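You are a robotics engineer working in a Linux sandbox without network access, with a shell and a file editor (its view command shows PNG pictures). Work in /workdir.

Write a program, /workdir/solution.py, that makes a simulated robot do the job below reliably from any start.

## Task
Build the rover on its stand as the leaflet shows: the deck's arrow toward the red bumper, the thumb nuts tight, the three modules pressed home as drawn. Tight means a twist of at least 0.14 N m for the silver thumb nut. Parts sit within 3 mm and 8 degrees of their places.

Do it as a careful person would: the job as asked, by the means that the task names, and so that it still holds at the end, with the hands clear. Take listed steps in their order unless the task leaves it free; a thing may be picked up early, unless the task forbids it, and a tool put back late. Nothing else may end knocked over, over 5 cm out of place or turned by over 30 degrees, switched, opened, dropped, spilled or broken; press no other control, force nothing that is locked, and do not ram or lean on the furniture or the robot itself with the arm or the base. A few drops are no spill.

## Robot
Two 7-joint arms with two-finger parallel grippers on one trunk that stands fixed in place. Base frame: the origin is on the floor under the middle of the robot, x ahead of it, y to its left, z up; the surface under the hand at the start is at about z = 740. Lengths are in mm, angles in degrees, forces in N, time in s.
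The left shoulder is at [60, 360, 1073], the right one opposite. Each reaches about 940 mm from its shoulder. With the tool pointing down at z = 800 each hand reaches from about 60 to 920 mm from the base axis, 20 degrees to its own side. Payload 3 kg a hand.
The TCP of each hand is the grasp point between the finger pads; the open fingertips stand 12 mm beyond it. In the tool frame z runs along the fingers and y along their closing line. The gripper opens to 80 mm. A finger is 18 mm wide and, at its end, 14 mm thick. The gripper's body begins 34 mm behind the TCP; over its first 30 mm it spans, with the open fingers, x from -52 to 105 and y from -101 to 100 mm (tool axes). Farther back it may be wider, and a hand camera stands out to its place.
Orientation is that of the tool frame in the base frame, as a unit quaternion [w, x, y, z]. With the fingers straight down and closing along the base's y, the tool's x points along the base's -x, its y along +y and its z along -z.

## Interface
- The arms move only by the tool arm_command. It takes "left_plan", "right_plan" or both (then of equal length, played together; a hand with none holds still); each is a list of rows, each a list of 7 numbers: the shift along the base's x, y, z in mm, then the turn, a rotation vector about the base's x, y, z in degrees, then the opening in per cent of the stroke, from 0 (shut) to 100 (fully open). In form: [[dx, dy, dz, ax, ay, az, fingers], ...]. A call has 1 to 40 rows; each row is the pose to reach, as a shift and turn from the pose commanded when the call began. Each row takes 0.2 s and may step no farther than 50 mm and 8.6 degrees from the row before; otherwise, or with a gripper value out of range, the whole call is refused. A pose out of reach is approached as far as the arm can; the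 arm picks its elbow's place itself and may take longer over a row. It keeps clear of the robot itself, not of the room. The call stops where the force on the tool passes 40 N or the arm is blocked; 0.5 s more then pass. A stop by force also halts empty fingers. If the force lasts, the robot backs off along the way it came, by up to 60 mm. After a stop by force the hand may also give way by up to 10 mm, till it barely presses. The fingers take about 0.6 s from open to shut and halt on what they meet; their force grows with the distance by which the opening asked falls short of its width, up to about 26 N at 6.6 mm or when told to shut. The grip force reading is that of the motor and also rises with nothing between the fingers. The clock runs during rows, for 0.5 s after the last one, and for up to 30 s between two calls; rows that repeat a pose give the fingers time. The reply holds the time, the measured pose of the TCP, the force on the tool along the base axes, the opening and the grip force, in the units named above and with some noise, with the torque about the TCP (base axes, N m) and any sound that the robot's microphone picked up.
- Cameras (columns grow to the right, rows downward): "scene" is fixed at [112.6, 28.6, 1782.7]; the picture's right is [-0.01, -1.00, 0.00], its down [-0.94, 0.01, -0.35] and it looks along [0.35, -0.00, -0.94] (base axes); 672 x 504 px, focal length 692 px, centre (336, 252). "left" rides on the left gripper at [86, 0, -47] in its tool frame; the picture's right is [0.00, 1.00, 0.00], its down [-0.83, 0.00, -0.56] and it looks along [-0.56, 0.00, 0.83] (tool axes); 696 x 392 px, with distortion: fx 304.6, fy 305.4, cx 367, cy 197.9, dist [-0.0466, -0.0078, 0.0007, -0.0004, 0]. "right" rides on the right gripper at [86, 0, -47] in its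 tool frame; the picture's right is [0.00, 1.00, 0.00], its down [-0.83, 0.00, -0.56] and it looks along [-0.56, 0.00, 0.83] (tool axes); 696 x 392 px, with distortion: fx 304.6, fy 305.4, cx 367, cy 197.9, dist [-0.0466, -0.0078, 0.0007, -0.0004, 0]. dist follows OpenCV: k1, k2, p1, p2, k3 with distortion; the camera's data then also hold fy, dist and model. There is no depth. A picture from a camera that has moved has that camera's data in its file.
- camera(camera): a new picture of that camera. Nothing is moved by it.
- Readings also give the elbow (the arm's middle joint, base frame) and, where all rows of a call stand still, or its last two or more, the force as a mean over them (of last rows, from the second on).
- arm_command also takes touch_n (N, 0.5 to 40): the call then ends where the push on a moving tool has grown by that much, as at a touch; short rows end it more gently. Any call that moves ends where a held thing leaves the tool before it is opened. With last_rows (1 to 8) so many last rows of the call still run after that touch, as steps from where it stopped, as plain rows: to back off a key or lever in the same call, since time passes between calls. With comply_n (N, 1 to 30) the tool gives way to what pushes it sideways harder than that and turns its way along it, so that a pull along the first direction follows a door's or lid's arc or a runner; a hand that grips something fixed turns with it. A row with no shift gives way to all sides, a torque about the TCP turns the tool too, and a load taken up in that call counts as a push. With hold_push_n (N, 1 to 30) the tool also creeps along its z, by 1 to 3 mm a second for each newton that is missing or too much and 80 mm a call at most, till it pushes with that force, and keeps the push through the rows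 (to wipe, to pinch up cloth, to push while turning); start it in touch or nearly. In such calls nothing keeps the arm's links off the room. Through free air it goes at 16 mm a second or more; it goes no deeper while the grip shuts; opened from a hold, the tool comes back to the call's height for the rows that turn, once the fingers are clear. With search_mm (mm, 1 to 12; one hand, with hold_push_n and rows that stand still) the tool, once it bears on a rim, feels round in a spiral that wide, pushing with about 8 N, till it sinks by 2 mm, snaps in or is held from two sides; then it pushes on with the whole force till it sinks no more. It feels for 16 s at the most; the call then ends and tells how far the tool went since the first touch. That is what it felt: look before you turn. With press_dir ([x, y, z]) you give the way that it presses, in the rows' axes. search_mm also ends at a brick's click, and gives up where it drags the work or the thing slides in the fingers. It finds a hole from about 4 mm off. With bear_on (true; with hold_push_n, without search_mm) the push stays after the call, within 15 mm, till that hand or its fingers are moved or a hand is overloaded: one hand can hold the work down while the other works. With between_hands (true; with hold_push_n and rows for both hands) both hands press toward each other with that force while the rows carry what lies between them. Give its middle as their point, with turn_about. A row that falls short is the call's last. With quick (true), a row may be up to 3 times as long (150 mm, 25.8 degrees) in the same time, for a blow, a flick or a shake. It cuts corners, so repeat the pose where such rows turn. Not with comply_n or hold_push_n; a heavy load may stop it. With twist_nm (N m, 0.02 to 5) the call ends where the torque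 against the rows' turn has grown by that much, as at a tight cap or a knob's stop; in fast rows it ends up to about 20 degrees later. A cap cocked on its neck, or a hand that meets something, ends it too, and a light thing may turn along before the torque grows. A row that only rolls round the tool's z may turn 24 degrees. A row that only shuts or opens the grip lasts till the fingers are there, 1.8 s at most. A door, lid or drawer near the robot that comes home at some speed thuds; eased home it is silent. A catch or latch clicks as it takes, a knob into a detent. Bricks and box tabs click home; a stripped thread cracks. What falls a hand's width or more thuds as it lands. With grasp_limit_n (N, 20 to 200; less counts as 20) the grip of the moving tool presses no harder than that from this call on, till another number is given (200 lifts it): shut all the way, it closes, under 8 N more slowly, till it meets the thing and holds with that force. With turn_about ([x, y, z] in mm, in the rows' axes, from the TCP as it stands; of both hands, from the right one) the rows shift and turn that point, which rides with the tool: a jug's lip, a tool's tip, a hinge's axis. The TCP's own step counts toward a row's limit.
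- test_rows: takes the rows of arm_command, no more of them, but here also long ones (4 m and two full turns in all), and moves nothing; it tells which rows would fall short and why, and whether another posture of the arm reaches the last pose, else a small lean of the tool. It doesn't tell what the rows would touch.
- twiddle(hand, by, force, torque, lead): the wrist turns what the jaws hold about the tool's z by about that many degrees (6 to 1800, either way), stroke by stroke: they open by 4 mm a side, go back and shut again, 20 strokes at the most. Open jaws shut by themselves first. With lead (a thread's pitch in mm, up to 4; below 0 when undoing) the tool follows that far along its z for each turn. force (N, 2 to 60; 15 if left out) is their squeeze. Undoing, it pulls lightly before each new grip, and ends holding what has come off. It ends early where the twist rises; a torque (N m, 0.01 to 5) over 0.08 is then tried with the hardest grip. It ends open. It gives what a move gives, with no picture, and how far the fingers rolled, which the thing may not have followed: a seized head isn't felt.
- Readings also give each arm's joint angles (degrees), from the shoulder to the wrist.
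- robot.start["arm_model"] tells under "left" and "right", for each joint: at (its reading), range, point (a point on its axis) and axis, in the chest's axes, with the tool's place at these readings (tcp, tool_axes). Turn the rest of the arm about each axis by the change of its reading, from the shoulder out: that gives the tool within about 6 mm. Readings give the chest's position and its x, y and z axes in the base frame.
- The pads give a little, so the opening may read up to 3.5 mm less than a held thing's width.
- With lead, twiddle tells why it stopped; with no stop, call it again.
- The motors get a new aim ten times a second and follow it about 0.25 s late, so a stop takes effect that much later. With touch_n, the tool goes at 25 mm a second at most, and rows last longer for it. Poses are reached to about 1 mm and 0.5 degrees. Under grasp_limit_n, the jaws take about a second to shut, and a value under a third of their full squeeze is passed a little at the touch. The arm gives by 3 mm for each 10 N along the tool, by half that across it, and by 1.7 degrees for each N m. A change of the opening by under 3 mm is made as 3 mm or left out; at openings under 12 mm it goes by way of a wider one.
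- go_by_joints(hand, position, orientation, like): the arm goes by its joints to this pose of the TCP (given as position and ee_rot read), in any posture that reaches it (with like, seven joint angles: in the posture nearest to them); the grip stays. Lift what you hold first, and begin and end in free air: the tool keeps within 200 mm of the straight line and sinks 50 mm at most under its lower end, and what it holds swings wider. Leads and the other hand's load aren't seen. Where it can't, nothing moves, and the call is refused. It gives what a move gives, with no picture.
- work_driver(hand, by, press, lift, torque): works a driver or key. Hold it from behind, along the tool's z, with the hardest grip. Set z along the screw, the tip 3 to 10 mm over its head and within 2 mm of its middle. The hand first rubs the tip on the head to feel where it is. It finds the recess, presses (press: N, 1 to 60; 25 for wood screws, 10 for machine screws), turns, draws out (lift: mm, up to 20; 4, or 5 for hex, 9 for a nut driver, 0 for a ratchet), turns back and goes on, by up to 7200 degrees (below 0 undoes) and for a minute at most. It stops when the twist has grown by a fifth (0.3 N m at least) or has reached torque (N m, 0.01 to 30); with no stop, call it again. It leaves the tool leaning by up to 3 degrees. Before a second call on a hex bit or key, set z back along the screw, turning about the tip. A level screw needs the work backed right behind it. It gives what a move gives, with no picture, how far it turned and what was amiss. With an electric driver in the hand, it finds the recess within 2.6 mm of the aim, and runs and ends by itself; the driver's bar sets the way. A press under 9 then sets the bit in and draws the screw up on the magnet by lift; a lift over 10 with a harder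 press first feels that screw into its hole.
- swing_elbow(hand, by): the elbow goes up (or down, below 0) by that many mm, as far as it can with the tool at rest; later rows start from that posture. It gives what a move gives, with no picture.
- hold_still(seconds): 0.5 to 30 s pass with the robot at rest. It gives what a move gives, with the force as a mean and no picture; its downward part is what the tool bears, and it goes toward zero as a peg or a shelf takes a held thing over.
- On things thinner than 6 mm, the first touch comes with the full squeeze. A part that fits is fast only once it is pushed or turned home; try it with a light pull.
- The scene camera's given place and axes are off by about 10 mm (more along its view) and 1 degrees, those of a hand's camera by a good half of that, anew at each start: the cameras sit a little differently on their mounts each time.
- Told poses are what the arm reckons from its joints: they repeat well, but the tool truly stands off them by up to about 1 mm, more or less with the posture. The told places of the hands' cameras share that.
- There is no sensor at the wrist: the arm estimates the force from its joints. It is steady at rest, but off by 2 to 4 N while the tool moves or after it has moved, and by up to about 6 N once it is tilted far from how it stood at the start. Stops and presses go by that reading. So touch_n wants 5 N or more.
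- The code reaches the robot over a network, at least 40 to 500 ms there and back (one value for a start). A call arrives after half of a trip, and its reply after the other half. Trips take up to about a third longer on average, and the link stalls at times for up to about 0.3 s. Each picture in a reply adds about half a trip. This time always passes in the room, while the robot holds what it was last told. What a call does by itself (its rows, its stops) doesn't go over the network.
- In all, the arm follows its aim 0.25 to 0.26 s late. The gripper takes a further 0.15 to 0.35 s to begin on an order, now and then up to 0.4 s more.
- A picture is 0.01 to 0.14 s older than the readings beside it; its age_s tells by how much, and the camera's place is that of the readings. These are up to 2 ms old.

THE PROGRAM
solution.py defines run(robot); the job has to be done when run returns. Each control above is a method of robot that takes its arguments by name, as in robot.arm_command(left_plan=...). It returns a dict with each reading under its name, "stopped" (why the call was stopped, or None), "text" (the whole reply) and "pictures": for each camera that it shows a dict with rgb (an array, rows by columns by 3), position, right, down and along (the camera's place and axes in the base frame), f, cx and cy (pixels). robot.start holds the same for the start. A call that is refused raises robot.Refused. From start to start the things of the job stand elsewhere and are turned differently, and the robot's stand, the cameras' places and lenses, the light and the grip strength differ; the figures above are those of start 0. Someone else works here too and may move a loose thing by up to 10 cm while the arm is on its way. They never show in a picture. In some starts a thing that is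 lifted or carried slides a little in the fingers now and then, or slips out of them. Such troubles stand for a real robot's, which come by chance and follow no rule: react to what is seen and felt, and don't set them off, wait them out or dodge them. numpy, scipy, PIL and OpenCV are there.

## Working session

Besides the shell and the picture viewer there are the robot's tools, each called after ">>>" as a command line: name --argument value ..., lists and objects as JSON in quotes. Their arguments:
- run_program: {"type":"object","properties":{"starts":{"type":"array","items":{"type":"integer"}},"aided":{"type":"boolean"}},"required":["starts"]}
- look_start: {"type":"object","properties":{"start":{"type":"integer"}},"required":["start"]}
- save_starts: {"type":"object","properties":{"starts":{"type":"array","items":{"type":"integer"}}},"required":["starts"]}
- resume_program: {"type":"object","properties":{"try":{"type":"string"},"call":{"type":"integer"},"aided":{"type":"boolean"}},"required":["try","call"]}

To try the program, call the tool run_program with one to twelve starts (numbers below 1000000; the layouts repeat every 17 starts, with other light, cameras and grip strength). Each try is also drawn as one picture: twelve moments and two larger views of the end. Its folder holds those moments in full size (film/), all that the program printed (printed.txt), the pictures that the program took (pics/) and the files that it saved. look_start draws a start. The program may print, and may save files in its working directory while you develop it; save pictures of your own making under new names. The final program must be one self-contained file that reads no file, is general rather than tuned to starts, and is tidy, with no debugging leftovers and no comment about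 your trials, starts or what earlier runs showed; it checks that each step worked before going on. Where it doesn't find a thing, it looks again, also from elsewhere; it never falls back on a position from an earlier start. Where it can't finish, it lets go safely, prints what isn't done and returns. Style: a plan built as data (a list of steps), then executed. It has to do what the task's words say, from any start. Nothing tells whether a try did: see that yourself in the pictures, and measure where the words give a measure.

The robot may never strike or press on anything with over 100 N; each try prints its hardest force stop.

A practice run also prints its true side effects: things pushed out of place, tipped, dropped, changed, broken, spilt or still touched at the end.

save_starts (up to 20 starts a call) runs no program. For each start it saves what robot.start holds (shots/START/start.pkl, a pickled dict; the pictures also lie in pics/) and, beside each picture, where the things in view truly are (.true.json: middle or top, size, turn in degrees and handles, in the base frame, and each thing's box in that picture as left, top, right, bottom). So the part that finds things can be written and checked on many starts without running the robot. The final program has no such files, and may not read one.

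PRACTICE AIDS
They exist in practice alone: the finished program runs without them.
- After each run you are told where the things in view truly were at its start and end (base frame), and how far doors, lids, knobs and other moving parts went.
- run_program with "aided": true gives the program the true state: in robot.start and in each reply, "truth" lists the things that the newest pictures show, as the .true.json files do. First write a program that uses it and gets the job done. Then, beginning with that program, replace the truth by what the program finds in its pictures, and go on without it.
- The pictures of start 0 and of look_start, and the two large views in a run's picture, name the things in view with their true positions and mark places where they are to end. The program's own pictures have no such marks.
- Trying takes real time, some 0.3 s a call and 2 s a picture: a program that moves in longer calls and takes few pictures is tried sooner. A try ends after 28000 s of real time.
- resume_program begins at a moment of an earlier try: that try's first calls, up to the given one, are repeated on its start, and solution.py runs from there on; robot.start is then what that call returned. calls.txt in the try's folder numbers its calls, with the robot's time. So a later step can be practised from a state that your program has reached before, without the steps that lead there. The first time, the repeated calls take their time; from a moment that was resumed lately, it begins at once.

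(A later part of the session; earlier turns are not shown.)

```bash
cd /workdir; cat dev/src_032/*.py > solution.py; md5sum solution.py; wc -l dev/src/*.py; cat dev/src/a_geom.py dev/src/b_kit.py
```

```text
c55c86a4b49029f277fd7aa97b556d1a  solution.py
   267 dev/src/a_geom.py
   151 dev/src/b_kit.py
   187 dev/src/c_view.py
    59 dev/src/d_fit.py
   357 dev/src/e_find.py
   212 dev/src/f_arm.py
   323 dev/src/g_plan.py
   129 dev/src/h_scene.py
   243 dev/src/i_hands.py
   506 dev/src/j_job.py
  2434 total
"""Builds the rover kit on its stand with two arms and their hand cameras.

Lengths are in mm and angles in degrees; a pose is a 4 x 4 matrix.
"""
import copy
import itertools
from collections import namedtuple
from contextlib import contextmanager, nullcontext
from functools import cached_property

import cv2
import numpy as np
from scipy import ndimage
from scipy.optimize import least_squares
from scipy.spatial.transform import Rotation

# ---------------------------------------------------------------- geometry

X, Y, Z = np.eye(3)


def unit(v):
    v = np.asarray(v, float)
    return v / np.maximum(np.linalg.norm(v, axis=-1, keepdims=True), 1e-9)


def length(v):
    return np.linalg.norm(v, axis=-1)


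def ramp(value, zero, one):
    return np.clip((value - zero) / (one - zero), 0, 1)


def angle(a, b):
    return np.degrees(np.arccos(np.clip(np.sum(unit(a) * unit(b), -1), -1, 1)))


def turn(vector):
    return Rotation.from_rotvec(vector, degrees=True).as_matrix()


def turn_vector(matrix):
    return Rotation.from_matrix(matrix).as_rotvec(degrees=True)


def turn_onto(a, b):
    """The shortest turn that takes direction a to direction b."""
    axis = np.cross(a, b)
    if length(axis) < 1e-6:
        axis = np.cross(a, X if abs(a[0]) < 0.9 else Y)
    return turn(unit(axis) * angle(a, b))


def pose(at=(0, 0, 0), axes=np.eye(3)):
    matrix = np.zeros(np.broadcast_shapes(np.shape(at)[:-1], np.shape(axes)[:-2]) + (4, 4))
    matrix[..., :3, :3], matrix[..., :3, 3], matrix[..., 3, 3] = axes, at, 1
    return matrix


def nudge(six):
    return pose(six[:3], turn(six[3:]))


def inverse(p):
    return pose(-p[:3, 3] @ p[:3, :3], p[:3, :3].T)


def moved(p, shift):
    return pose(p[..., :3, 3] + shift, p[..., :3, :3])


def at_height(p, height):
    return moved(p, (height - p[2, 3]) * Z)


def outward(p, points):
    return np.asarray(points, float) @ p[:3, :3].T + p[:3, 3]


def carried(poses, points):
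    """The same points under each of many poses."""
    return points @ poses[:, :3, :3].swapaxes(1, 2) + poses[:, None, :3, 3]


def inward(p, points):
    return (np.asarray(points, float) - p[:3, 3]) @ p[:3, :3]


def difference(a, b):
    """The shift and turn, in the outer axes, that take pose a to pose b."""
    swing = turn_vector(b[..., :3, :3] @ a[..., :3, :3].swapaxes(-1, -2))
    return np.concatenate([b[..., :3, 3] - a[..., :3, 3], swing], -1)


def stepped(p, six):
    return pose(p[..., :3, 3] + six[..., :3], turn(six[..., 3:]) @ p[..., :3, :3])


def apart(a, b):
    six = difference(a, b)
    return length(six[..., :3]), length(six[..., 3:])


def directions(count):
    """Evenly spread unit vectors."""
    k = np.arange(count) + 0.5
    z, around = 1 - 2 * k / count, np.pi * (1 + 5 ** 0.5) * k
    return np.c_[np.sqrt(1 - z * z) * np.cos(around), np.sqrt(1 - z * z) * np.sin(around), z]


# ---------------------------------------------------------------- shapes

PALE, WHITE, METAL, DARK, BLUE, YELLOW, GREEN, RED, ORANGE, MIXED = range(10)
COLOURS = np.array([(150, 150, 145), (190, 190, 190), (160, 160, 160), (30, 30, 30), (25, 40, 150),
                    (190, 165, 15), (25, 130, 45), (170, 30, 20), (215, 130, 15), (80, 50, 50)], float)
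Solid = namedtuple("Solid", "paint centre half axis")


def box(paint, size, at):
    return Solid(paint, np.array(at, float), np.array(size, float) / 2, -1)


def rod(paint, diameter, long, at, axis=2):
    half = np.full(3, diameter / 2)
    half[axis] = long / 2
    return Solid(paint, np.array(at, float), half, axis)


def walls(paint, inner, thick, high, at):
    """Four walls round a rectangle; at is the middle of their foot."""
    (wide, deep), centre = inner, np.add(at, (0, 0, high / 2))
    return ([box(paint, (thick, deep + 2 * thick, high), centre + s * X * (wide + thick) / 2) for s in (-1, 1)]
            + [box(paint, (wide, thick, high), centre + s * Y * (deep + thick) / 2) for s in (-1, 1)])


def spaced(half, step):
    count = max(1, int(round(2 * half / step)))
    return (2 * np.arange(count) + 1) / count - 1


def ring(solid, step):
    """Unit vectors round a rod, and the tangents there."""
    count = max(12, int(2 * np.pi * solid.half[solid.axis - 1] / step))
    a = 2 * np.pi * np.arange(count)[:, None] / count
    u, v = np.eye(3)[solid.axis - 2], np.eye(3)[solid.axis - 1]
    return np.cos(a) * u + np.sin(a) * v, np.cos(a) * v - np.sin(a) * u


class Shape:
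    """A rigid thing made of boxes and rods, with sample points on its edges and faces."""

    def __init__(self, solids, step=2.0):
        self.solids, self.step = solids, step
        self.paint, self.centre, self.half, self.axis = map(np.array, zip(*solids))
        self.low, self.high = (self.centre - self.half).min(0), (self.centre + self.half).max(0)
        self.middle, self.radius = (self.low + self.high) / 2, length(self.high - self.low) / 2

    def cast(self, origin, rays):
        """How far each unit ray goes till it meets the shape, and the paint there."""
        depth, paint = np.full(len(rays), np.inf), np.full(len(rays), PALE)
        offsets = origin - self.centre
        grazing = (offsets @ rays.T) ** 2 > np.sum(offsets ** 2 - self.half ** 2, 1)[:, None]
        for index in np.flatnonzero(grazing.any(1)):
            solid, o, near = self.solids[index], offsets[index, :, None], np.flatnonzero(grazing[index])
            d = rays[near].T.copy()
            d[abs(d) < 1e-9] = 1e-9
            enter, leave = -o / d - solid.half[:, None] / abs(d), -o / d + solid.half[:, None] / abs(d)
            if solid.axis >= 0:
                flat = np.arange(3) != solid.axis
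                a, b = np.sum(d[flat] ** 2, 0), np.sum(o[flat] * d[flat], 0)
                square = b * b - a * (np.sum(o[flat] ** 2) - solid.half[solid.axis - 1] ** 2)
                root = np.sign(square) * np.sqrt(abs(square))
                enter[flat], leave[flat] = (-b - root) / a, (-b + root) / a
            enter, leave = enter.max(0), leave.min(0)
            hit = (enter < leave) & (leave > 0) & (enter < depth[near])
            depth[near[hit]], paint[near[hit]] = enter[hit], solid.paint
        return depth, paint

    def distance(self, points):
        """Signed distance of points from the surface."""
        best = np.full(len(points), np.inf)
        for solid in self.solids:
            p = points - solid.centre
            if solid.axis < 0:
                q = abs(p) - solid.half
            else:
                k = solid.axis
                q = np.c_[np.hypot(p[:, k - 1], p[:, k - 2]) - solid.half[k - 1], abs(p[:, k]) - solid.half[k]]
            best = np.minimum(best, length(np.maximum(q, 0)) + np.minimum(q.max(1), 0))
        return best

    @cached_property
    def wires(self):
        """Points, tangents, normals (only on a rod's flank, which is an edge where seen grazing), solids."""
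        rows = []
        for i, solid in enumerate(self.solids):
            found = []
            if solid.axis < 0:
                for k, s, t in itertools.product(range(3), (-1, 1), (-1, 1)):
                    along, u, v = np.eye(3)[k], np.eye(3)[k - 1], np.eye(3)[k - 2]
                    if solid.half[k] > 0.9:
                        found += [(a * along + s * u + t * v, along, 0 * X) for a in spaced(solid.half[k], self.step)]
            else:
                along = np.eye(3)[solid.axis]
                for s in (-1, 1):
                    found += [(r + s * along, t, 0 * X) for r, t in zip(*ring(solid, self.step))]
                if solid.half[solid.axis] > 0.9:
                    flank = ring(solid, solid.half[solid.axis - 1] * 0.17)[0]
                    found += [(r + a * along, along, r)
                              for r in flank for a in spaced(solid.half[solid.axis], self.step)]
            rows += [(solid.centre + u * solid.half, t, n, i) for u, t, n in found]
        return [np.array(column) for column in zip(*rows)]

    @cached_property
    def edges(self):
        bare = self.distance(self.wires[0]) > -0.01
        return [column[bare] for column in self.wires]

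    @cached_property
    def rims(self):
        """For each solid, points whose hull it is."""
        points, _, normals, index = self.wires
        return [points[(index == i) & ~normals.any(1)] for i in range(len(self.solids))]

    def faces(self, step):
        """Points, normals, areas and paints on the bare surface."""
        rows = []
        for solid in self.solids:
            for k, s in itertools.product(range(3) if solid.axis < 0 else [solid.axis], (-1, 1)):
                normal, u, v = s * np.eye(3)[k], np.eye(3)[k - 1], np.eye(3)[k - 2]
                us, vs = spaced(solid.half[k - 1], step), spaced(solid.half[k - 2], step)
                area = 4 * solid.half[k - 1] * solid.half[k - 2] / len(us) / len(vs)
                rows += [(solid.centre + (normal + a * u + b * v) * solid.half, normal, area, solid.paint)
                         for a in us for b in vs if solid.axis < 0 or a * a + b * b < 1]
            if solid.axis >= 0:
                k = solid.axis
                around, along = ring(solid, step)[0], spaced(solid.half[k], step)
                area = 4 * np.pi * solid.half[k - 1] * solid.half[k] / len(around) / len(along)
                rows += [(solid.centre + (r + a * np.eye(3)[k]) * solid.half, r, area, solid.paint)
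                         for r in around for a in along]
        points, normals, areas, paints = map(np.array, zip(*rows))
        bare = self.distance(points + 0.02 * normals) > 0
        return points[bare], normals[bare], areas[bare], paints[bare]


def cast(bodies, eye, rays):
    """The nearest hits of rays on several bodies, each a shape with its pose."""
    depth, paint = np.full(len(rays), np.inf), np.full(len(rays), PALE)
    for shape, where in bodies:
        far, colour = shape.cast(inward(where, eye), rays @ where[:3, :3])
        depth, paint = np.minimum(far, depth), np.where(far < depth, colour, paint)
    return depth, paint


def outline(shape, where, eye, others=(), wanted=True):
    """The edge points that show from an eye: their numbers, the ways across them, and the paints on both sides."""
    points, tangents, normals, _ = shape.edges
    rays = unit(points - inward(where, eye))
    index = np.flatnonzero(wanted & (abs(np.sum(rays * normals, 1)) < 0.088) & (abs(np.sum(rays * tangents, 1)) < 0.95))
    across = unit(np.cross(rays[index], tangents[index])) @ where[:3, :3].T
    sights = outward(where, points[index]) - eye
    beside = unit(np.concatenate([sights + shift * across for shift in (0, -0.35, 0.35)]))
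    depth, paint = (column.reshape(3, -1) for column in cast([(shape, where), *others], eye, beside))
    shown = depth[0] > length(sights) - 0.8 - 4 * length(normals[index])
    shown &= (paint[1] != paint[2]) | (paint[1] == WHITE) | (paint[1] == METAL)
    return index[shown], across[shown], paint[1:].T[shown]


# ---------------------------------------------------------------- the kit
# The kit's frame lies on the table under the middle of the chassis: x toward the bumper, z up.

TABLE_HEIGHT, WALL, LEAFLET_WIDTH = 740, 660, 420
MAT_TOP, PLATE_TOP, DECK_TOP, STAND_END = 8, 42, 69, 65
CORNERS = [(-1, 1), (1, 1), (-1, -1), (1, -1)]
STUDS = [(40 * a, 36 * b) for a, b in CORNERS]
POCKETS = [(84 * a, 26 * b) for a, b in CORNERS]
BLOCKS = [(x, y) for x in (-280, -190) for y in (17.5, -92.5)]
HOLDERS = [(222, -95, 32), (285, -95, 47), (342, -95, 21.6)]
DECK_ON_RAILS = (255, 20, 23)

TABLE, MAT = box(PALE, (1220, 700, 30), (50, 137, -15)), box(PALE, (780, 280, MAT_TOP), (0, -55, MAT_TOP / 2))
BENCH = Shape([TABLE, MAT], step=6)
SHADE = Shape([box(DARK, (256, 128, 1), (0, 0, MAT_TOP))])
LEAFLET = Shape([box(MIXED, (LEAFLET_WIDTH + 10, 324, 6), (0, 3, -3))], step=10)
CHASSIS = Shape(
    [box(PALE, (232, 92, 3), (0, 0, 40.5)), box(RED, (10, 79, 9), (120, 0, PLATE_TOP))]
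    + [wall for x, y in POCKETS for wall in walls(DARK, (41.1, 35.1), 2, 6.2, (x, y, PLATE_TOP))]
    + walls(DARK, (37.1, 71.1), 2, 6.2, (0, 0, PLATE_TOP))
    + [rod(METAL, 4.5, 38, (x, y, PLATE_TOP + 19)) for x, y in STUDS], step=3)
BOARD = Shape(
    [box(DARK, (2 * STAND_END, 70, 31), (0, 0, 23.5)), box(YELLOW, (85, 14, 0.1), (328, -183, MAT_TOP))]
    + [box(DARK, (35.8, 29.8, 22), (x, y, MAT_TOP + 11)) for x, y in BLOCKS]
    + [rod(DARK, 4.2, 6, (10 + 45 * k, -100, MAT_TOP + 3)) for k in range(4)]
    + [wall for x, y, long in HOLDERS for wall in walls(DARK, (6.2, long - 6), 3, 10, (x, y, MAT_TOP))], step=3)
FIXTURES = Shape(CHASSIS.solids + BOARD.solids, step=3)
RAILS = Shape([box(DARK, (9.8, 69.7, 12), (x, 20, MAT_TOP + 6)) for x in (195, 315)], step=3)

DRIVE = Shape([box(BLUE, (40, 34, 20), (0, 0, -0.7)), box(MIXED, (30, 16, 0.1), (0, -2, 9.3)),
               rod(DARK, 59.2, 9.6, (0, 28, 0), 1), rod(YELLOW, 49.2, 10, (0, 28, 0), 1)])
BATTERY = Shape([box(GREEN, (36, 70, 19), (0, 0, 0))] + [box(WHITE, (14.1, 60.2, 0.1), (x, 0, 9.5)) for x in (-8, 8)])
SPACER = Shape([rod(WHITE, 12.1, 23.8, (0, 0, 0)), rod(DARK, 5.4, 23.9, (0, 0, 0))], step=1.2)
NUT = Shape([rod(METAL, 21.4, 9, (0, 0, 1.5)), rod(METAL, 12.5, 3, (0, 0, -4.5)), rod(DARK, 5.4, 12.1, (0, 0, 0))],
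            step=1.5)
DECK = Shape([box(ORANGE, (199.4, 85.6, 3), (0, 0, -1.5)), box(DARK, (19.5, 21.5, 29.6), (0, 0, 14.8)),
              box(DARK, (9, 18.6, 39), (0, 0, 19.5)), box(DARK, (9, 44, 9), (80, 0, 4.5)),
              box(DARK, (9, 28.8, 9), (-78, 0, 4.5))] + [rod(MIXED, 6, 0.1, (x, y, 0)) for x, y in STUDS], step=3)
DRIVER = Shape([box(RED, (34, 40, 0.1), (0, 0, 0)), box(PALE, (34, 40, 1.5), (0, 0, -0.8)),
                box(RED, (34, 40, 0.1), (0, 0, -1.6)), box(DARK, (5.5, 25, 8), (0, 0, -5.6)),
                box(DARK, (15.6, 15.6, 9), (0, 3.1, 4.5))] + [rod(METAL, 6, 6.8, (x, -9, 3.4)) for x in (-12.5, 12.5)])
CONTROLLER = Shape([box(DARK, (21, 51, 1.3), (0, 0, -0.65)), box(DARK, (5.5, 40.4, 8), (0, 0, -5.3)),
                    box(METAL, (7.6, 5.6, 2.6), (0, 25.1, 1.3)), box(METAL, (3.8, 3, 0.8), (4, -9.2, 0.4)),
                    box(METAL, (13, 2.2, 0.1), (0, -14.2, 0)), box(METAL, (16, 3, 0.1), (0, 23.8, 0))]
                   + [box(METAL, (3.6, 4.3, 1.2), (x, 13.8, 0.6)) for x in (-4.1, 4.1)]
                   + [box(METAL, (2.4, 50, 0.6), (x, 0, 0.3)) for x in (-9.3, 9.3)], step=1.5)
SONAR = Shape([box(WHITE, (11.6, 46, 22), (0, 0, 0)), box(DARK, (5.5, 14.6, 8), (2, 0, -15))]
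              + [rod(METAL, 16, 7, (9.3, y, 0), 0) for y in (-13, 13)]
              + [rod(DARK, 13, 0.1, (12.8, y, 0), 0) for y in (-13, 13)])

STROKE, FINGERTIP = 80, 12.5
FINGER = Shape([box(DARK, (wide, thick, front - back), (0, thick / 2, (front + back) / 2)) for wide, thick, back, front
                in ((18, 14, -5.5, FINGERTIP), (20, 18, -12, -5.5), (21, 22, -18, -12), (21, 26, -34, -18))])
PALM = Shape([box(WHITE, (40, 202, 30), (0, 0, -49)), box(WHITE, (62, 204, 42), (0, 0, -85)),
              box(WHITE, (26, 30, 38), (-40, 0, -63)), box(DARK, (37, 44, 34), (88.5, 0, -66)),
              box(DARK, (56, 30, 30), (54, 0, -83)), rod(WHITE, 120, 130, (0, 0, -171))])


def finger_poses(opening):
    """Where the two fingers are in the tool frame."""
    return [pose(opening / 2 * Y), pose(-opening / 2 * Y, turn(180 * Z))]


# Two opposite faces that the jaws can hold: their middle, the size of the box that they bound, the axis
# across them, and how much less this grip is liked than the best one.
Grip = namedtuple("Grip", "centre size axis cost", defaults=[0])
Grasps = namedtuple("Grasps", "tools widths costs families")


class Kind:
    """A sort of part: how it looks, where jaws hold it, which ways up it can rest, and which turns leave it alike."""

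    def __init__(self, name, count, shape, grips, steady_rests, other_rests=(), alike=(0 * Z,)):
        self.name, self.count, self.shape, self.grips = name, count, shape, grips
        self.steady_rests, self.rests = unit(steady_rests), unit([steady_rests[0], *other_rests, *steady_rests[1:]])
        self.alike, self.round = pose(axes=turn(np.array(alike))), len(alike) > 2
        self.skin = np.concatenate(shape.rims)
        self.corners = self.skin[np.unique(np.argmax(self.skin @ directions(80).T, 0))]

    @cached_property
    def sketches(self):
        """For each direction of sight: edge points, their tangents, face points, their paints, and both weights."""
        shape, rows = self.shape, []
        points, normals, areas, colours = shape.faces(shape.step)
        for sight in SIGHTS:
            eye = shape.middle + 200 * sight
            shown = outline(shape, np.eye(4), eye)[0]
            drawn = length(np.cross(shape.edges[1][shown], sight))
            bare = shape.cast(eye, unit(points - eye))[0] > length(points - eye) - 0.05
            telling = bare * areas * abs(normals @ sight) * np.where(colours > METAL, 1, 0.12)
            e, f = (np.searchsorted(np.cumsum(w), (np.arange(48) + 0.5) / 48 * w.sum()) for w in (drawn, telling))
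            rows.append((shape.edges[0][shown[e]].T, shape.edges[1][shown[e]].T, points[f].T, colours[f],
                         drawn.sum(), telling.sum()))
        edges, tangents, faces, colours, drawn, telling = map(np.array, zip(*rows))
        return *map(np.float32, (edges, tangents, faces)), colours, drawn / drawn.mean(), telling / telling.mean()

    @cached_property
    def grasps(self):
        """Tool poses in the part's frame at which the pads hold it well and nothing else of the hand meets it."""
        found = []
        for grip in self.grips:
            across, half = np.eye(3)[grip.axis], np.array(grip.size) / 2 * (np.arange(3) != grip.axis)
            face = np.array(list(itertools.product(*(h * spaced(h, 1.5) for h in half))))
            width, step = grip.size[grip.axis], np.clip(half.max() / 5, 1.5, 4)
            shifts = np.array([(a * step, 0, b)
                               for a in range(-5, 6) for b in np.arange(-half.max() - 12, 4, 0.7 * step)])
            for degrees in np.arange(0, 360, 7.5):
                along = turn(degrees * across) @ np.roll(across, 1)
                axes = np.c_[np.cross(across, along), across, along]
                pads = face @ axes - shifts[:, None]
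                depth = np.minimum(9 - abs(pads[..., 0]), np.minimum(FINGERTIP - 0.5 - pads[..., 2], pads[..., 2] + 7))
                hold = np.minimum(ramp(depth, 0, 2.5).sum(1) / np.sum(length(face) < 7.5), 1)
                kept, hold = shifts[hold > 0.33], hold[hold > 0.33]
                skin = (self.skin[::2] - grip.centre) @ axes - kept[:, None]
                beside = np.maximum(abs(skin[..., 0]) - 10, skin[..., 2] - FINGERTIP)
                room = np.minimum(np.where(abs(skin[..., 1]) > width / 2 + 0.3, beside, 9), skin[..., 2] + 33).min(1)
                lever = (self.shape.middle - grip.centre) @ axes - kept - 4 * Z
                costs = (grip.cost + 3 * (1 - hold) ** 2 + 0.03 * abs(lever[:, 0]) + 0.01 * abs(lever[:, 2])
                         + ramp(room, 5, 1))
                tools, costs = pose(grip.centre + kept @ axes.T, axes)[room > 2], costs[room > 2]
                for flip in (0,) if self.round else (0, 180):
                    found.append((tools @ pose(axes=turn(flip * Z)), width + 0 * costs, costs, len(found) + 0 * costs))
        return Grasps(*(np.concatenate(column) for column in zip(*found)))


SIGHTS = directions(160)
ROUND = [a * Z for a in range(0, 360, 15)]
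KINDS = {kind.name: kind for kind in [
    Kind("deck", 1, DECK, [Grip((0, 0, 18), (19.5, 21.5, 22), 1), Grip((0, 0, 18), (19.5, 21.5, 22), 0, 0.3)], [Z]),
    Kind("wheel drive", 4, DRIVE,
         [Grip((0, 0, -0.7), (40, 34, 20), 0), Grip((0, 0, -0.7), (40, 34, 20), 2, 0.3)]
         + [Grip((x, 28, z), (14, 10, 14), 1, 1.0) for x, _, z in turn(np.outer(range(0, 360, 45), Y)) @ (21 * X)]
         + [Grip((0, 28, 0), (59.2, 10, 0), 0, 1.5), Grip((0, 28, 0), (0, 10, 59.2), 2, 1.5)],
         [(0, 0.44, 0.9), Y, -Y, (0.97, 0.24, 0), (-0.97, 0.24, 0), (0, 0.42, -0.91)]),
    Kind("battery", 1, BATTERY, [Grip((0, 0, 0), (36, 70, 19), 0), Grip((0, 0, 0), (36, 70, 19), 2, 0.3),
                                 Grip((0, 0, 0), (36, 70, 19), 1, 1)], [Z, X, -X, -Z, Y, -Y], [], [0 * Z, 180 * Z]),
    Kind("motor driver", 1, DRIVER, [Grip((0, 0, -0.8), (34, 40, 0), 0), Grip((0, 0, -0.8), (34, 40, 0), 1, 0.1),
                                     Grip((0, 3.1, 4.5), (15.6, 15.6, 9), 1, 0.6)],
         [Z, (0.5, 0, 0.87), (-0.5, 0, 0.87), -Z]),
    Kind("controller", 1, CONTROLLER, [Grip((0, 0, -0.6), (21, 51, 0), 0), Grip((0, 1.2, 0), (8, 53.4, 0), 1, 1.5),
                                       Grip((0, 0, -5.3), (5.5, 40.4, 8), 1, 1)],
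         [Z, (1, 0, 1), (-1, 0, 1), -Z]),
    Kind("range sensor", 1, SONAR, [Grip((0, 0, 0), (12, 46, 22), 1), Grip((3.5, 0, 0), (18.6, 16, 10), 0, 1),
                                    Grip((2, 0, -4), (5.5, 14.6, 30), 2, 1)], [X, Y, -Y, -X, -Z], [Z]),
    Kind("thumb nut", 4, NUT, [Grip((0, 0, 1.5), (0, 21.4, 9), 1), Grip((0, 0, 0), (9, 9, 12), 2, 0.5)],
         [Z, X, -Z], [], ROUND),
    Kind("spacer", 4, SPACER, [Grip((0, 0, 0), (0, 12, 24), 1), Grip((0, 0, 0), (8, 8, 24), 2, 0.5)], [Z, X], [],
         ROUND + [turn(half / 2) @ (180 * X) for half in ROUND]),
]}
```

```bash
cd /workdir; cat dev/src/g_plan.py
```

```text
# ---------------------------------------------------------------- planning grasps

Reach = namedtuple("Reach", "cost tool opening")
Transfer = namedtuple("Transfer", "cost arm width held pick put")
Drag = namedtuple("Drag", "cost arm tool opening shift")


def shell(shape, step):
    """Points all over a shape, its corners among them."""
    points = []
    for solid in shape.solids:
        ticks = [np.linspace(-1, 1, int(np.ceil(2 * half / step)) + 1) for half in solid.half]
        cube = np.array([p for p in itertools.product(*ticks) if max(map(abs, p[:2])) == 1 or p[2] == 1])
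        if solid.axis == 2:
            cube = cube[(cube[:, 2] == 1) | (np.arange(len(cube)) % 5 == 0)]
            cube[:, :2] /= np.maximum(length(cube[:, :2]), 1)[:, None]
        points.append(solid.centre + cube * solid.half)
    points = np.concatenate(points)
    return points[shape.distance(points + 0.1 * Z) > -0.05]


FINGER_SHELL, PALM_SHELL = shell(FINGER, 4.4), shell(PALM, 9)
FEELERS = np.array([(x, side * y, FINGERTIP) for side in (-1, 1) for x in (-9, 9) for y in (0, 14)]
                   + [(x, y, -34) for x in (-20, 20) for y in (-95, -50, 0, 50, 95)])
FEELER_SIDES = np.repeat([-1, 1, 0], [4, 4, 10])
GAPS = np.array([7, 4.5, 2.5])
# How a transfer may depart from a square grasp: by a turn about the tool's axes with which the jaws come at the part,
# to right it as they shut, and by an angle about their closing line by which they leave it tipped, to right itself.
SKEWS = [np.r_[askew, 0] for askew in (0 * Z, 13 * Z, -13 * Z, 12 * X, -12 * X, 25 * Z, -25 * Z)]
ODD_SKEWS = [np.array([x, y, z, 0]) for z in (0, -6, 6, -19, 19, -33, 33) for x in (0, -9, 9) for y in (-2.5, 2.5)]
TIPS = [np.array([0, 0, 0, tip]) for tip in (-10, 10, -25, 25, -40, 40)]
DISC = np.array([r * turn(a) @ X for r in np.linspace(0, 1, 6) for a in ROUND])
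HOPELESS = 10.0


def finger_points(tools, openings):
    openings = np.broadcast_to(openings, len(tools))[:, None]
    return np.concatenate([carried(tools @ finger, FINGER_SHELL) for finger in finger_poses(openings)], 1)


def headroom(relief, points):
    return (points[..., 2] - relief.at(points)).min(-1)


def clearance(relief, points):
    """Like headroom, but points may also pass under an overhang."""
    high = points[..., 2]
    under = np.minimum(high - relief.at(points, 1), -relief.at(points, 2) - high)
    return np.maximum(high - relief.at(points), under).min(-1)


def crowding(relief, tools, openings):
    """How tight these poses are for the hand: 0 with room all round, infinite where it would touch."""
    costs, palm = np.full(len(tools), np.inf), carried(tools, PALM_SHELL)
    free = (headroom(relief.wider[4], palm) > 2) & (palm[..., 0].max(1) < WALL - 30)
    palm, fingers = palm[free], finger_points(tools[free], np.broadcast_to(openings, len(tools))[free])
    low = clearance(relief.wider[1], fingers)
    costs[free] = (np.where(low > 1.2, 0.4 * ramp(low, 3, 1.2), np.inf)
                   + 1.2 * (clearance(relief.wider[2], fingers) < 1) + 0.5 * (clearance(relief.wider[4], fingers) < 1)
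                   + 1.0 * (headroom(relief.wider[6], palm) < 3) + 0.5 * ramp(headroom(relief.wider[10], palm), 10, 2))
    for failed in relief.shunned:
        parallel = abs(np.sum(tools[:, :3, :3] * failed[:3, :3], 1)).min(1) > np.cos(np.radians(20))
        costs += 1.5 * parallel * (length(tools[:, :3, 3] - failed[:3, 3]) < 12)
    return costs


def pinching(relief, tools, widths):
    """The risk that jaws which shut to these widths catch more than their part; infinite where they would."""
    pads = finger_points(tools, widths + 1)
    return (np.where(clearance(relief, pads) < 0, np.inf, 0) + 2.0 * (clearance(relief.wider[2], pads) < 0.5)
            + 0.3 * (clearance(relief.wider[4], pads) < 0.5))


def slant(downward):
    """The cost of a tool that doesn't point straight down, from the downward part of its axis."""
    degrees = np.degrees(np.arccos(np.clip(downward, -1, 1)))
    return np.where(degrees < 70, (degrees / 45) ** 2 + 3 * ramp(degrees, 50, 70), np.inf)


def best_reaches(relief, arms, tools, widths, costs, spans=None, gaps=GAPS):
    """For each arm and each row of alternative tool poses: the best of them, and how far the jaws can open there.

    The shut jaws are a width apart; open, they have to clear the part's span, which is more where it lies askew.
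    """
    live = np.isfinite(costs)
    choices = np.minimum((widths if spans is None else spans)[np.nonzero(live)[0]] + 2 * gaps[:, None], STROKE)
    tight = np.array([extra + crowding(relief, tools[live], choice) for choice, extra in zip(choices, (0, 0.15, 0.6))])
    openings, total = np.zeros(costs.shape), costs.copy()
    openings[live], total[live] = tight.argmin(0).choose(choices), costs[live] + tight.min(0)
    live = np.isfinite(total)
    total[live] += pinching(relief, tools[live], widths[np.nonzero(live)[0]])
    for back in (12, 28, 50):
        live = np.isfinite(total)
        total[live] += 0.3 * crowding(relief, backed_off(tools[live], back), openings[live])
    live, reaches = np.isfinite(total), []
    for arm in arms:
        mine = total.copy()
        if live.any():
            mine[live] += np.maximum(arm.strain(tools[live]), arm.strain(moved(backed_off(tools[live], 50), 60 * Z)))
        best = np.arange(len(tools)), mine.argmin(1)
        reaches.append(Reach(mine[best], tools[best], openings[best]))
    return reaches


def rough_costs(grasps, poses, relief):
    """For each grasp and pose of the part: the cost of the tool's slant, infinite where the hand plainly collides."""
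    costs = slant(-grasps.tools[:, :3, 2] @ poses[:, 2, :3].T)
    spread = np.minimum(grasps.widths / 2 + GAPS[-1], STROKE / 2)[:, None, None] * FEELER_SIDES[:, None] * Y
    feelers = (FEELERS + spread) @ grasps.tools[:, :3, :3].swapaxes(1, 2) + grasps.tools[:, None, :3, 3]
    for column, where in zip(costs.T, poses):
        live = np.flatnonzero(np.isfinite(column))
        column[live[clearance(relief.wider[1], outward(where, feelers[live])) < 1.2]] = np.inf
    return costs


def search_transfer(kind, start, goals, relief, arms, askew, enough):
    """The best transfer with this skew that costs less than enough."""
    def skewed(grasps):
        slope = np.radians(length(askew[::2]))
        return grasps._replace(tools=grasps.tools @ pose(axes=turn(askew[:3])),
                               widths=grasps.widths / np.cos(slope) + 18 * np.tan(slope))

    def tipped(grasps):
        middles = np.einsum("nji,nj->ni", grasps.tools[:, :3, :3], kind.shape.middle - grasps.tools[:, :3, 3])
        return grasps._replace(tools=grasps.tools @ pose(middles, turn(askew[3] * Y)) @ pose(-middles))

    starts = start @ kind.alike
    ends = np.concatenate([goal @ kind.alike[:len(ROUND)] for _, goal in goals])
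    picks = rough_costs(skewed(kind.grasps), starts, relief)
    picks += 3 * (kind.grasps.tools[:, :3, 1] @ starts[:, 2, :3].T) ** 2 * kind.round
    live = np.isfinite(picks.min(1)) & (skewed(kind.grasps).widths < STROKE - 5)
    grasps, picks = Grasps(*(column[live] for column in kind.grasps)), picks[live]
    puts = 1.3 * rough_costs(tipped(grasps), ends, relief)
    puts += np.repeat([cost for cost, _ in goals], len(ends) // len(goals))
    bounds, best = grasps.costs + picks.min(1) + puts.min(1), None
    order = np.lexsort((bounds, grasps.families))
    ranks = np.arange(len(order)) - np.searchsorted(grasps.families[order], grasps.families[order])
    order = order[np.isin(ranks, (0, 1, 3, 7, 15, 31))]
    order, batch = order[np.argsort(bounds[order])], max(12, 400 // len(ends))
    for number in range(8):
        chosen, order = order[:batch * 2 ** number:2 ** number], order[batch * 2 ** number:]
        chosen = chosen[bounds[chosen] + skew_cost(askew) < enough - 0.15]
        if not len(chosen):
            break
        some = Grasps(*(column[chosen] for column in grasps))
        taking = best_reaches(relief, arms, starts @ skewed(some).tools[:, None], some.widths, picks[chosen],
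                              skewed(some).widths)
        hopeless = np.where(np.isfinite(np.min([reach.cost for reach in taking], 0)), 0, np.inf)
        leaving = best_reaches(relief, arms, ends @ tipped(some).tools[:, None], some.widths,
                               puts[chosen] + hopeless[:, None])
        for arm, pick, put in zip(arms, taking, leaving):
            costs = some.costs + pick.cost + put.cost + skew_cost(askew) + 0.15 * arms.index(arm)
            k = costs.argmin()
            if costs[k] < enough:
                enough = costs[k]
                best = Transfer(costs[k], arm, some.widths[k], inverse(some.tools[k]),
                                *(Reach(*(column[k] for column in reach)) for reach in (pick, put)))
    return best


def skew_cost(askew):
    return abs(askew) @ (0.16, 0.1, 0.1, 0.03)


def best_transfer(kind, start, goals, relief, arms, enough=HOPELESS, skews=SKEWS):
    """The best way for one hand to take a part from a pose to one of the goals, each a cost with a pose."""
    best = None
    for askew in skews:
        if skew_cost(askew) + 1 < enough:
            best = search_transfer(kind, start, goals, relief, arms, askew, enough) or best
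            enough = best.cost if best else enough
    return best


def lowered(kind, where, relief):
    """A part's pose once it has come straight down onto what is under it."""
    return moved(where, -headroom(relief, outward(where, kind.skin)) * Z)


def tipping_angle(kind, rest):
    """How far an evenly built part can be tipped from a rest and still falls back onto it; 0 for other parts."""
    degrees = np.arange(0, 90, 3)
    ups = turn(np.array(ROUND))[:, None] @ turn(np.outer(degrees, X)) @ Z @ turn_onto(Z, rest).T
    heights = np.max(ups @ (kind.shape.middle - kind.skin).T, -1)
    rising = heights.max(1) > heights[:, 0] + 0.5
    return degrees[heights[rising].argmax(1)].min() if len(kind.alike) > 1 else 0


def toppled(kind, where, relief):
    """A part's pose once it has come down onto the nearest of its steady sides."""
    ups = np.concatenate(kind.steady_rests @ (where @ kind.alike)[:, :3, :3].swapaxes(1, 2))
    axes = turn_onto(ups[ups[:, 2].argmax()], Z) @ where[:3, :3]
    return lowered(kind, pose(outward(where, kind.shape.middle) - axes @ kind.shape.middle, axes), relief)


def at_rest(finding, views, others, relief):
    """A part that seems to lie about on a steady side lies just so, unless the pictures speak against it."""
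    kind, seen = finding.kind, finding.pose
    resting = min((toppled(kind, seen, support) for support in (BARE_BENCH, relief)), key=lambda at: apart(at, seen)[0])
    mm, degrees = apart(resting, seen)
    level = mm < 5 and degrees < 14 and confirm(kind, resting, views, others, (10, 10, 0.5, 0.001, 0.001, 3))
    return level if level and (kind.round and degrees < 7 or level.share > finding.share - 0.08) else finding


def free_places(kind, relief):
    """Level places on the mat or the blocks where a part can be set down: those with the most room round them."""
    mat = [(x, y, MAT_TOP) for x in range(-340, 341, 10) for y in range(-175, 40, 10) if y < -125 or abs(x) > 210]
    places = np.array(mat + [(x, y, MAT_TOP + 22) for x, y in BLOCKS if kind.shape.radius < 32], float)
    level = relief.at(places[:, None] + 12 * DISC).min(1) > places[:, 2] - 1
    level &= BARE_BENCH.at(places[:, None] + 0.8 * (kind.shape.radius + 8) * DISC).min(1) > MAT_TOP - 1
    for room in (45, 30, 20, 10, 0, -6):
        free = level & (relief.wider[6].at(places[:, None] + (kind.shape.radius + room) * DISC).max(1)
                        < places[:, 2] + 1)
        if free.sum() > 15:
            break
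    return places[free]


def stops_for(kind, rest, near, relief, count):
    """Poses, turned every way, in which a part can be set down with one side up."""
    places = free_places(kind, relief)
    nearness = np.exp(-length(places - near) / 120)
    for yaw in RANDOM.uniform(0, 360) + 137.5 * np.arange(count if len(places) else 0):
        axes = turn(yaw * Z) @ turn_onto(rest, Z)
        yield lowered(kind, pose(RANDOM.choice(places, p=nearness / nearness.sum()) - axes @ kind.shape.middle, axes),
                      relief)


def best_turnover(kind, start, relief, arms, later):
    """The best way to tip a circuit board from its back onto its side, or to bring it to where that can be done."""
    near = np.r_[np.mean(BLOCKS, 0), MAT_TOP]
    sides = [(0, stop) for rest in kind.steady_rests[1:3] for stop in stops_for(kind, rest, near, later, 40)]
    direct, backs = best_transfer(kind, start, sides, relief, arms, skews=TIPS[2:]), []
    for stop in () if direct else stops_for(kind, -Z, near, later, 60):
        onward = best_transfer(kind, stop, sides, later, arms, HOPELESS - 1, TIPS[4:])
        backs += [(onward.cost, stop)] if onward else []
    return best_transfer(kind, start, backs, relief, arms, 2.5 * HOPELESS) if backs else direct


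def best_stopover(kind, start, goals, relief, arms, later):
    """The best way to set a part down so that a new grasp takes it to its goal, or at least nearer to upright.

    later is the relief as it will be when the part is taken up again.
    """
    if kind.shape in (CONTROLLER, DRIVER) and start[2, 2] < -0.7:
        return best_turnover(kind, start, relief, arms, later)
    aloft, options = [(0, moved(start, 100 * Z))], []
    for skews in (SKEWS, ODD_SKEWS):
        skews = [askew for askew in skews if search_transfer(kind, start, aloft, relief, arms, askew, HOPELESS + 5)]
        if skews:
            break
    for rest in kind.steady_rests if skews else ():
        stops = []
        for stop in stops_for(kind, rest, start[:3, 3], later, 14):
            onward = best_transfer(kind, stop, goals, later, arms, 7, SKEWS[:1])
            stops.append((1.5 * onward.cost if onward else 12 + angle(rest, Z) / 20, stop))
            if sum(cost < 12 for cost, _ in stops) > 5:
                break
        tips = [skews[0] + tip for tip in TIPS if abs(tip[3]) < 0.65 * tipping_angle(kind, rest)]
        enough = HOPELESS + 5 + min((cost for cost, _ in stops), default=0)
        first = stops and best_transfer(kind, start, stops, relief, arms, enough, skews[:7] + tips)
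        options += [first] if first else []
        if first and first.cost < 12:
            break
    return min(options, key=lambda option: option.cost, default=None)


def way_out(kind, where, tool, width, relief):
    """The least shift that brings a grasped part and the fingers out from under whatever hangs over them."""
    def overhung(points):
        top, floor, ceiling = (relief.wider[1].at(points, layer) for layer in range(3))
        return (floor < points[..., 2]) & (points[..., 2] < np.minimum(top, 6 - ceiling))

    rays = 3 * Z + np.array([[far * turn(a) @ X for far in (0, 3, 6, 10, 15, 21, 28, 36, 45)] for a in ROUND])
    shifts = rays.reshape(-1, 3)
    points, fingers = carried(moved(where, shifts), kind.skin), finger_points(moved(tool, shifts), width)
    covered = np.maximum(overhung(points).mean(1), 0.01) + 0.3 * overhung(fingers).any(1)
    sunken = -clearance(relief, points)
    hand = np.concatenate([fingers, carried(moved(tool, shifts), PALM_SHELL)], 1)
    blocked = (sunken > max(sunken[0], 0) + 1) + 0.05 * np.sum(clearance(relief.wider[1], hand[:, :, None]) < 1.2, 1)
    costs = covered + 0.002 * length(shifts) + np.maximum.accumulate(blocked.reshape(rays.shape[:2]), 1).ravel()
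    return shifts[costs.argmin()]


def drag_targets(kind, where, relief, arms):
    """Shifts of a part along rays, and their costs: how far each leaves it from where it can well be grasped."""
    spot = outward(where, kind.shape.middle)
    shifts = np.array([[far * turn(a) @ X for far in range(0, 91, 10)] for a in ROUND])
    sunken = -clearance(relief, outward(where, kind.skin) + shifts[..., None, :])
    brink = (BARE_BENCH.at(spot + shifts - 20 * Y) < -1) & (shifts[..., 1] < -1)
    free = np.cumsum((sunken > max(sunken[0, 0], 0) + 1.5) | brink, 1) == 0
    costs = 20 + np.mean(np.maximum(relief.at((spot + shifts)[..., None, :] + 60 * DISC), 0), -1)
    for shift in shifts[:, 3::3][free[:, 3::3]]:
        there = moved(where, shift)
        transfer = best_transfer(kind, there, [(0, moved(there, 100 * Z))], relief, arms, skews=SKEWS[:1])
        if transfer:
            costs = np.minimum(costs, transfer.cost + length(shifts - shift) / 6)
    return shifts, np.where(free, costs + length(shifts) / 25, np.inf)


def best_drag(kind, where, relief, arms):
    """How the fingertips can drag a part by its top toward where it can be grasped; one that rolls, they cradle."""
    spot, rolls = outward(where, kind.shape.middle), kind.round and abs(where[2, 2]) < 0.3
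    opening = 1.4 * kind.shape.high[0] * rolls
    axes = np.array([tool_axes(yaw, lean) for yaw in range(0, 360, 10) for lean in (-6, -3, 0, 15, 30, 38, 45)])
    axes = axes[rolls * abs(axes[:, :, 1] @ where[:3, 2]) < 0.3]
    offsets = np.array([(x, y, -FINGERTIP) for x in (2, 8, 14)[:3 - rolls] for y in ((0,) if rolls else (0, -11, 11))])
    tools = np.concatenate(pose(spot, axes) @ pose(offsets)[:, None])
    gaps = headroom(BARE_BENCH.plus([(kind.shape, where)]), finger_points(tools, opening))
    tools = moved(tools, -np.outer(gaps + 0.5, Z))
    costs = slant(-tools[:, 2, 2]) + np.repeat(length(offsets[:, :2]) / 20, len(axes))
    reaches = best_reaches(relief, arms, tools[:, None], np.full(len(tools), opening), costs[:, None],
                           gaps=0 * GAPS[:1])
    costs = np.array([reach.cost for reach in reaches])
    shifts, worth = drag_targets(kind, where, relief, arms)
    options = []
    for which, k in np.transpose(np.unravel_index(np.argsort(costs, axis=None)[:30], costs.shape)):
        tight = crowding(relief, moved(tools[k], shifts.reshape(-1, 3)), opening).reshape(worth.shape)
        total = (costs[which, k] + np.maximum.accumulate(tight, 1) + worth)[:, 1:]
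        options.append(Drag(total.min(), arms[which], tools[k], opening, shifts[:, 1:].reshape(-1, 3)[total.argmin()]))
    return min((drag for drag in options if np.isfinite(drag.cost)), key=lambda drag: drag.cost, default=None)
```

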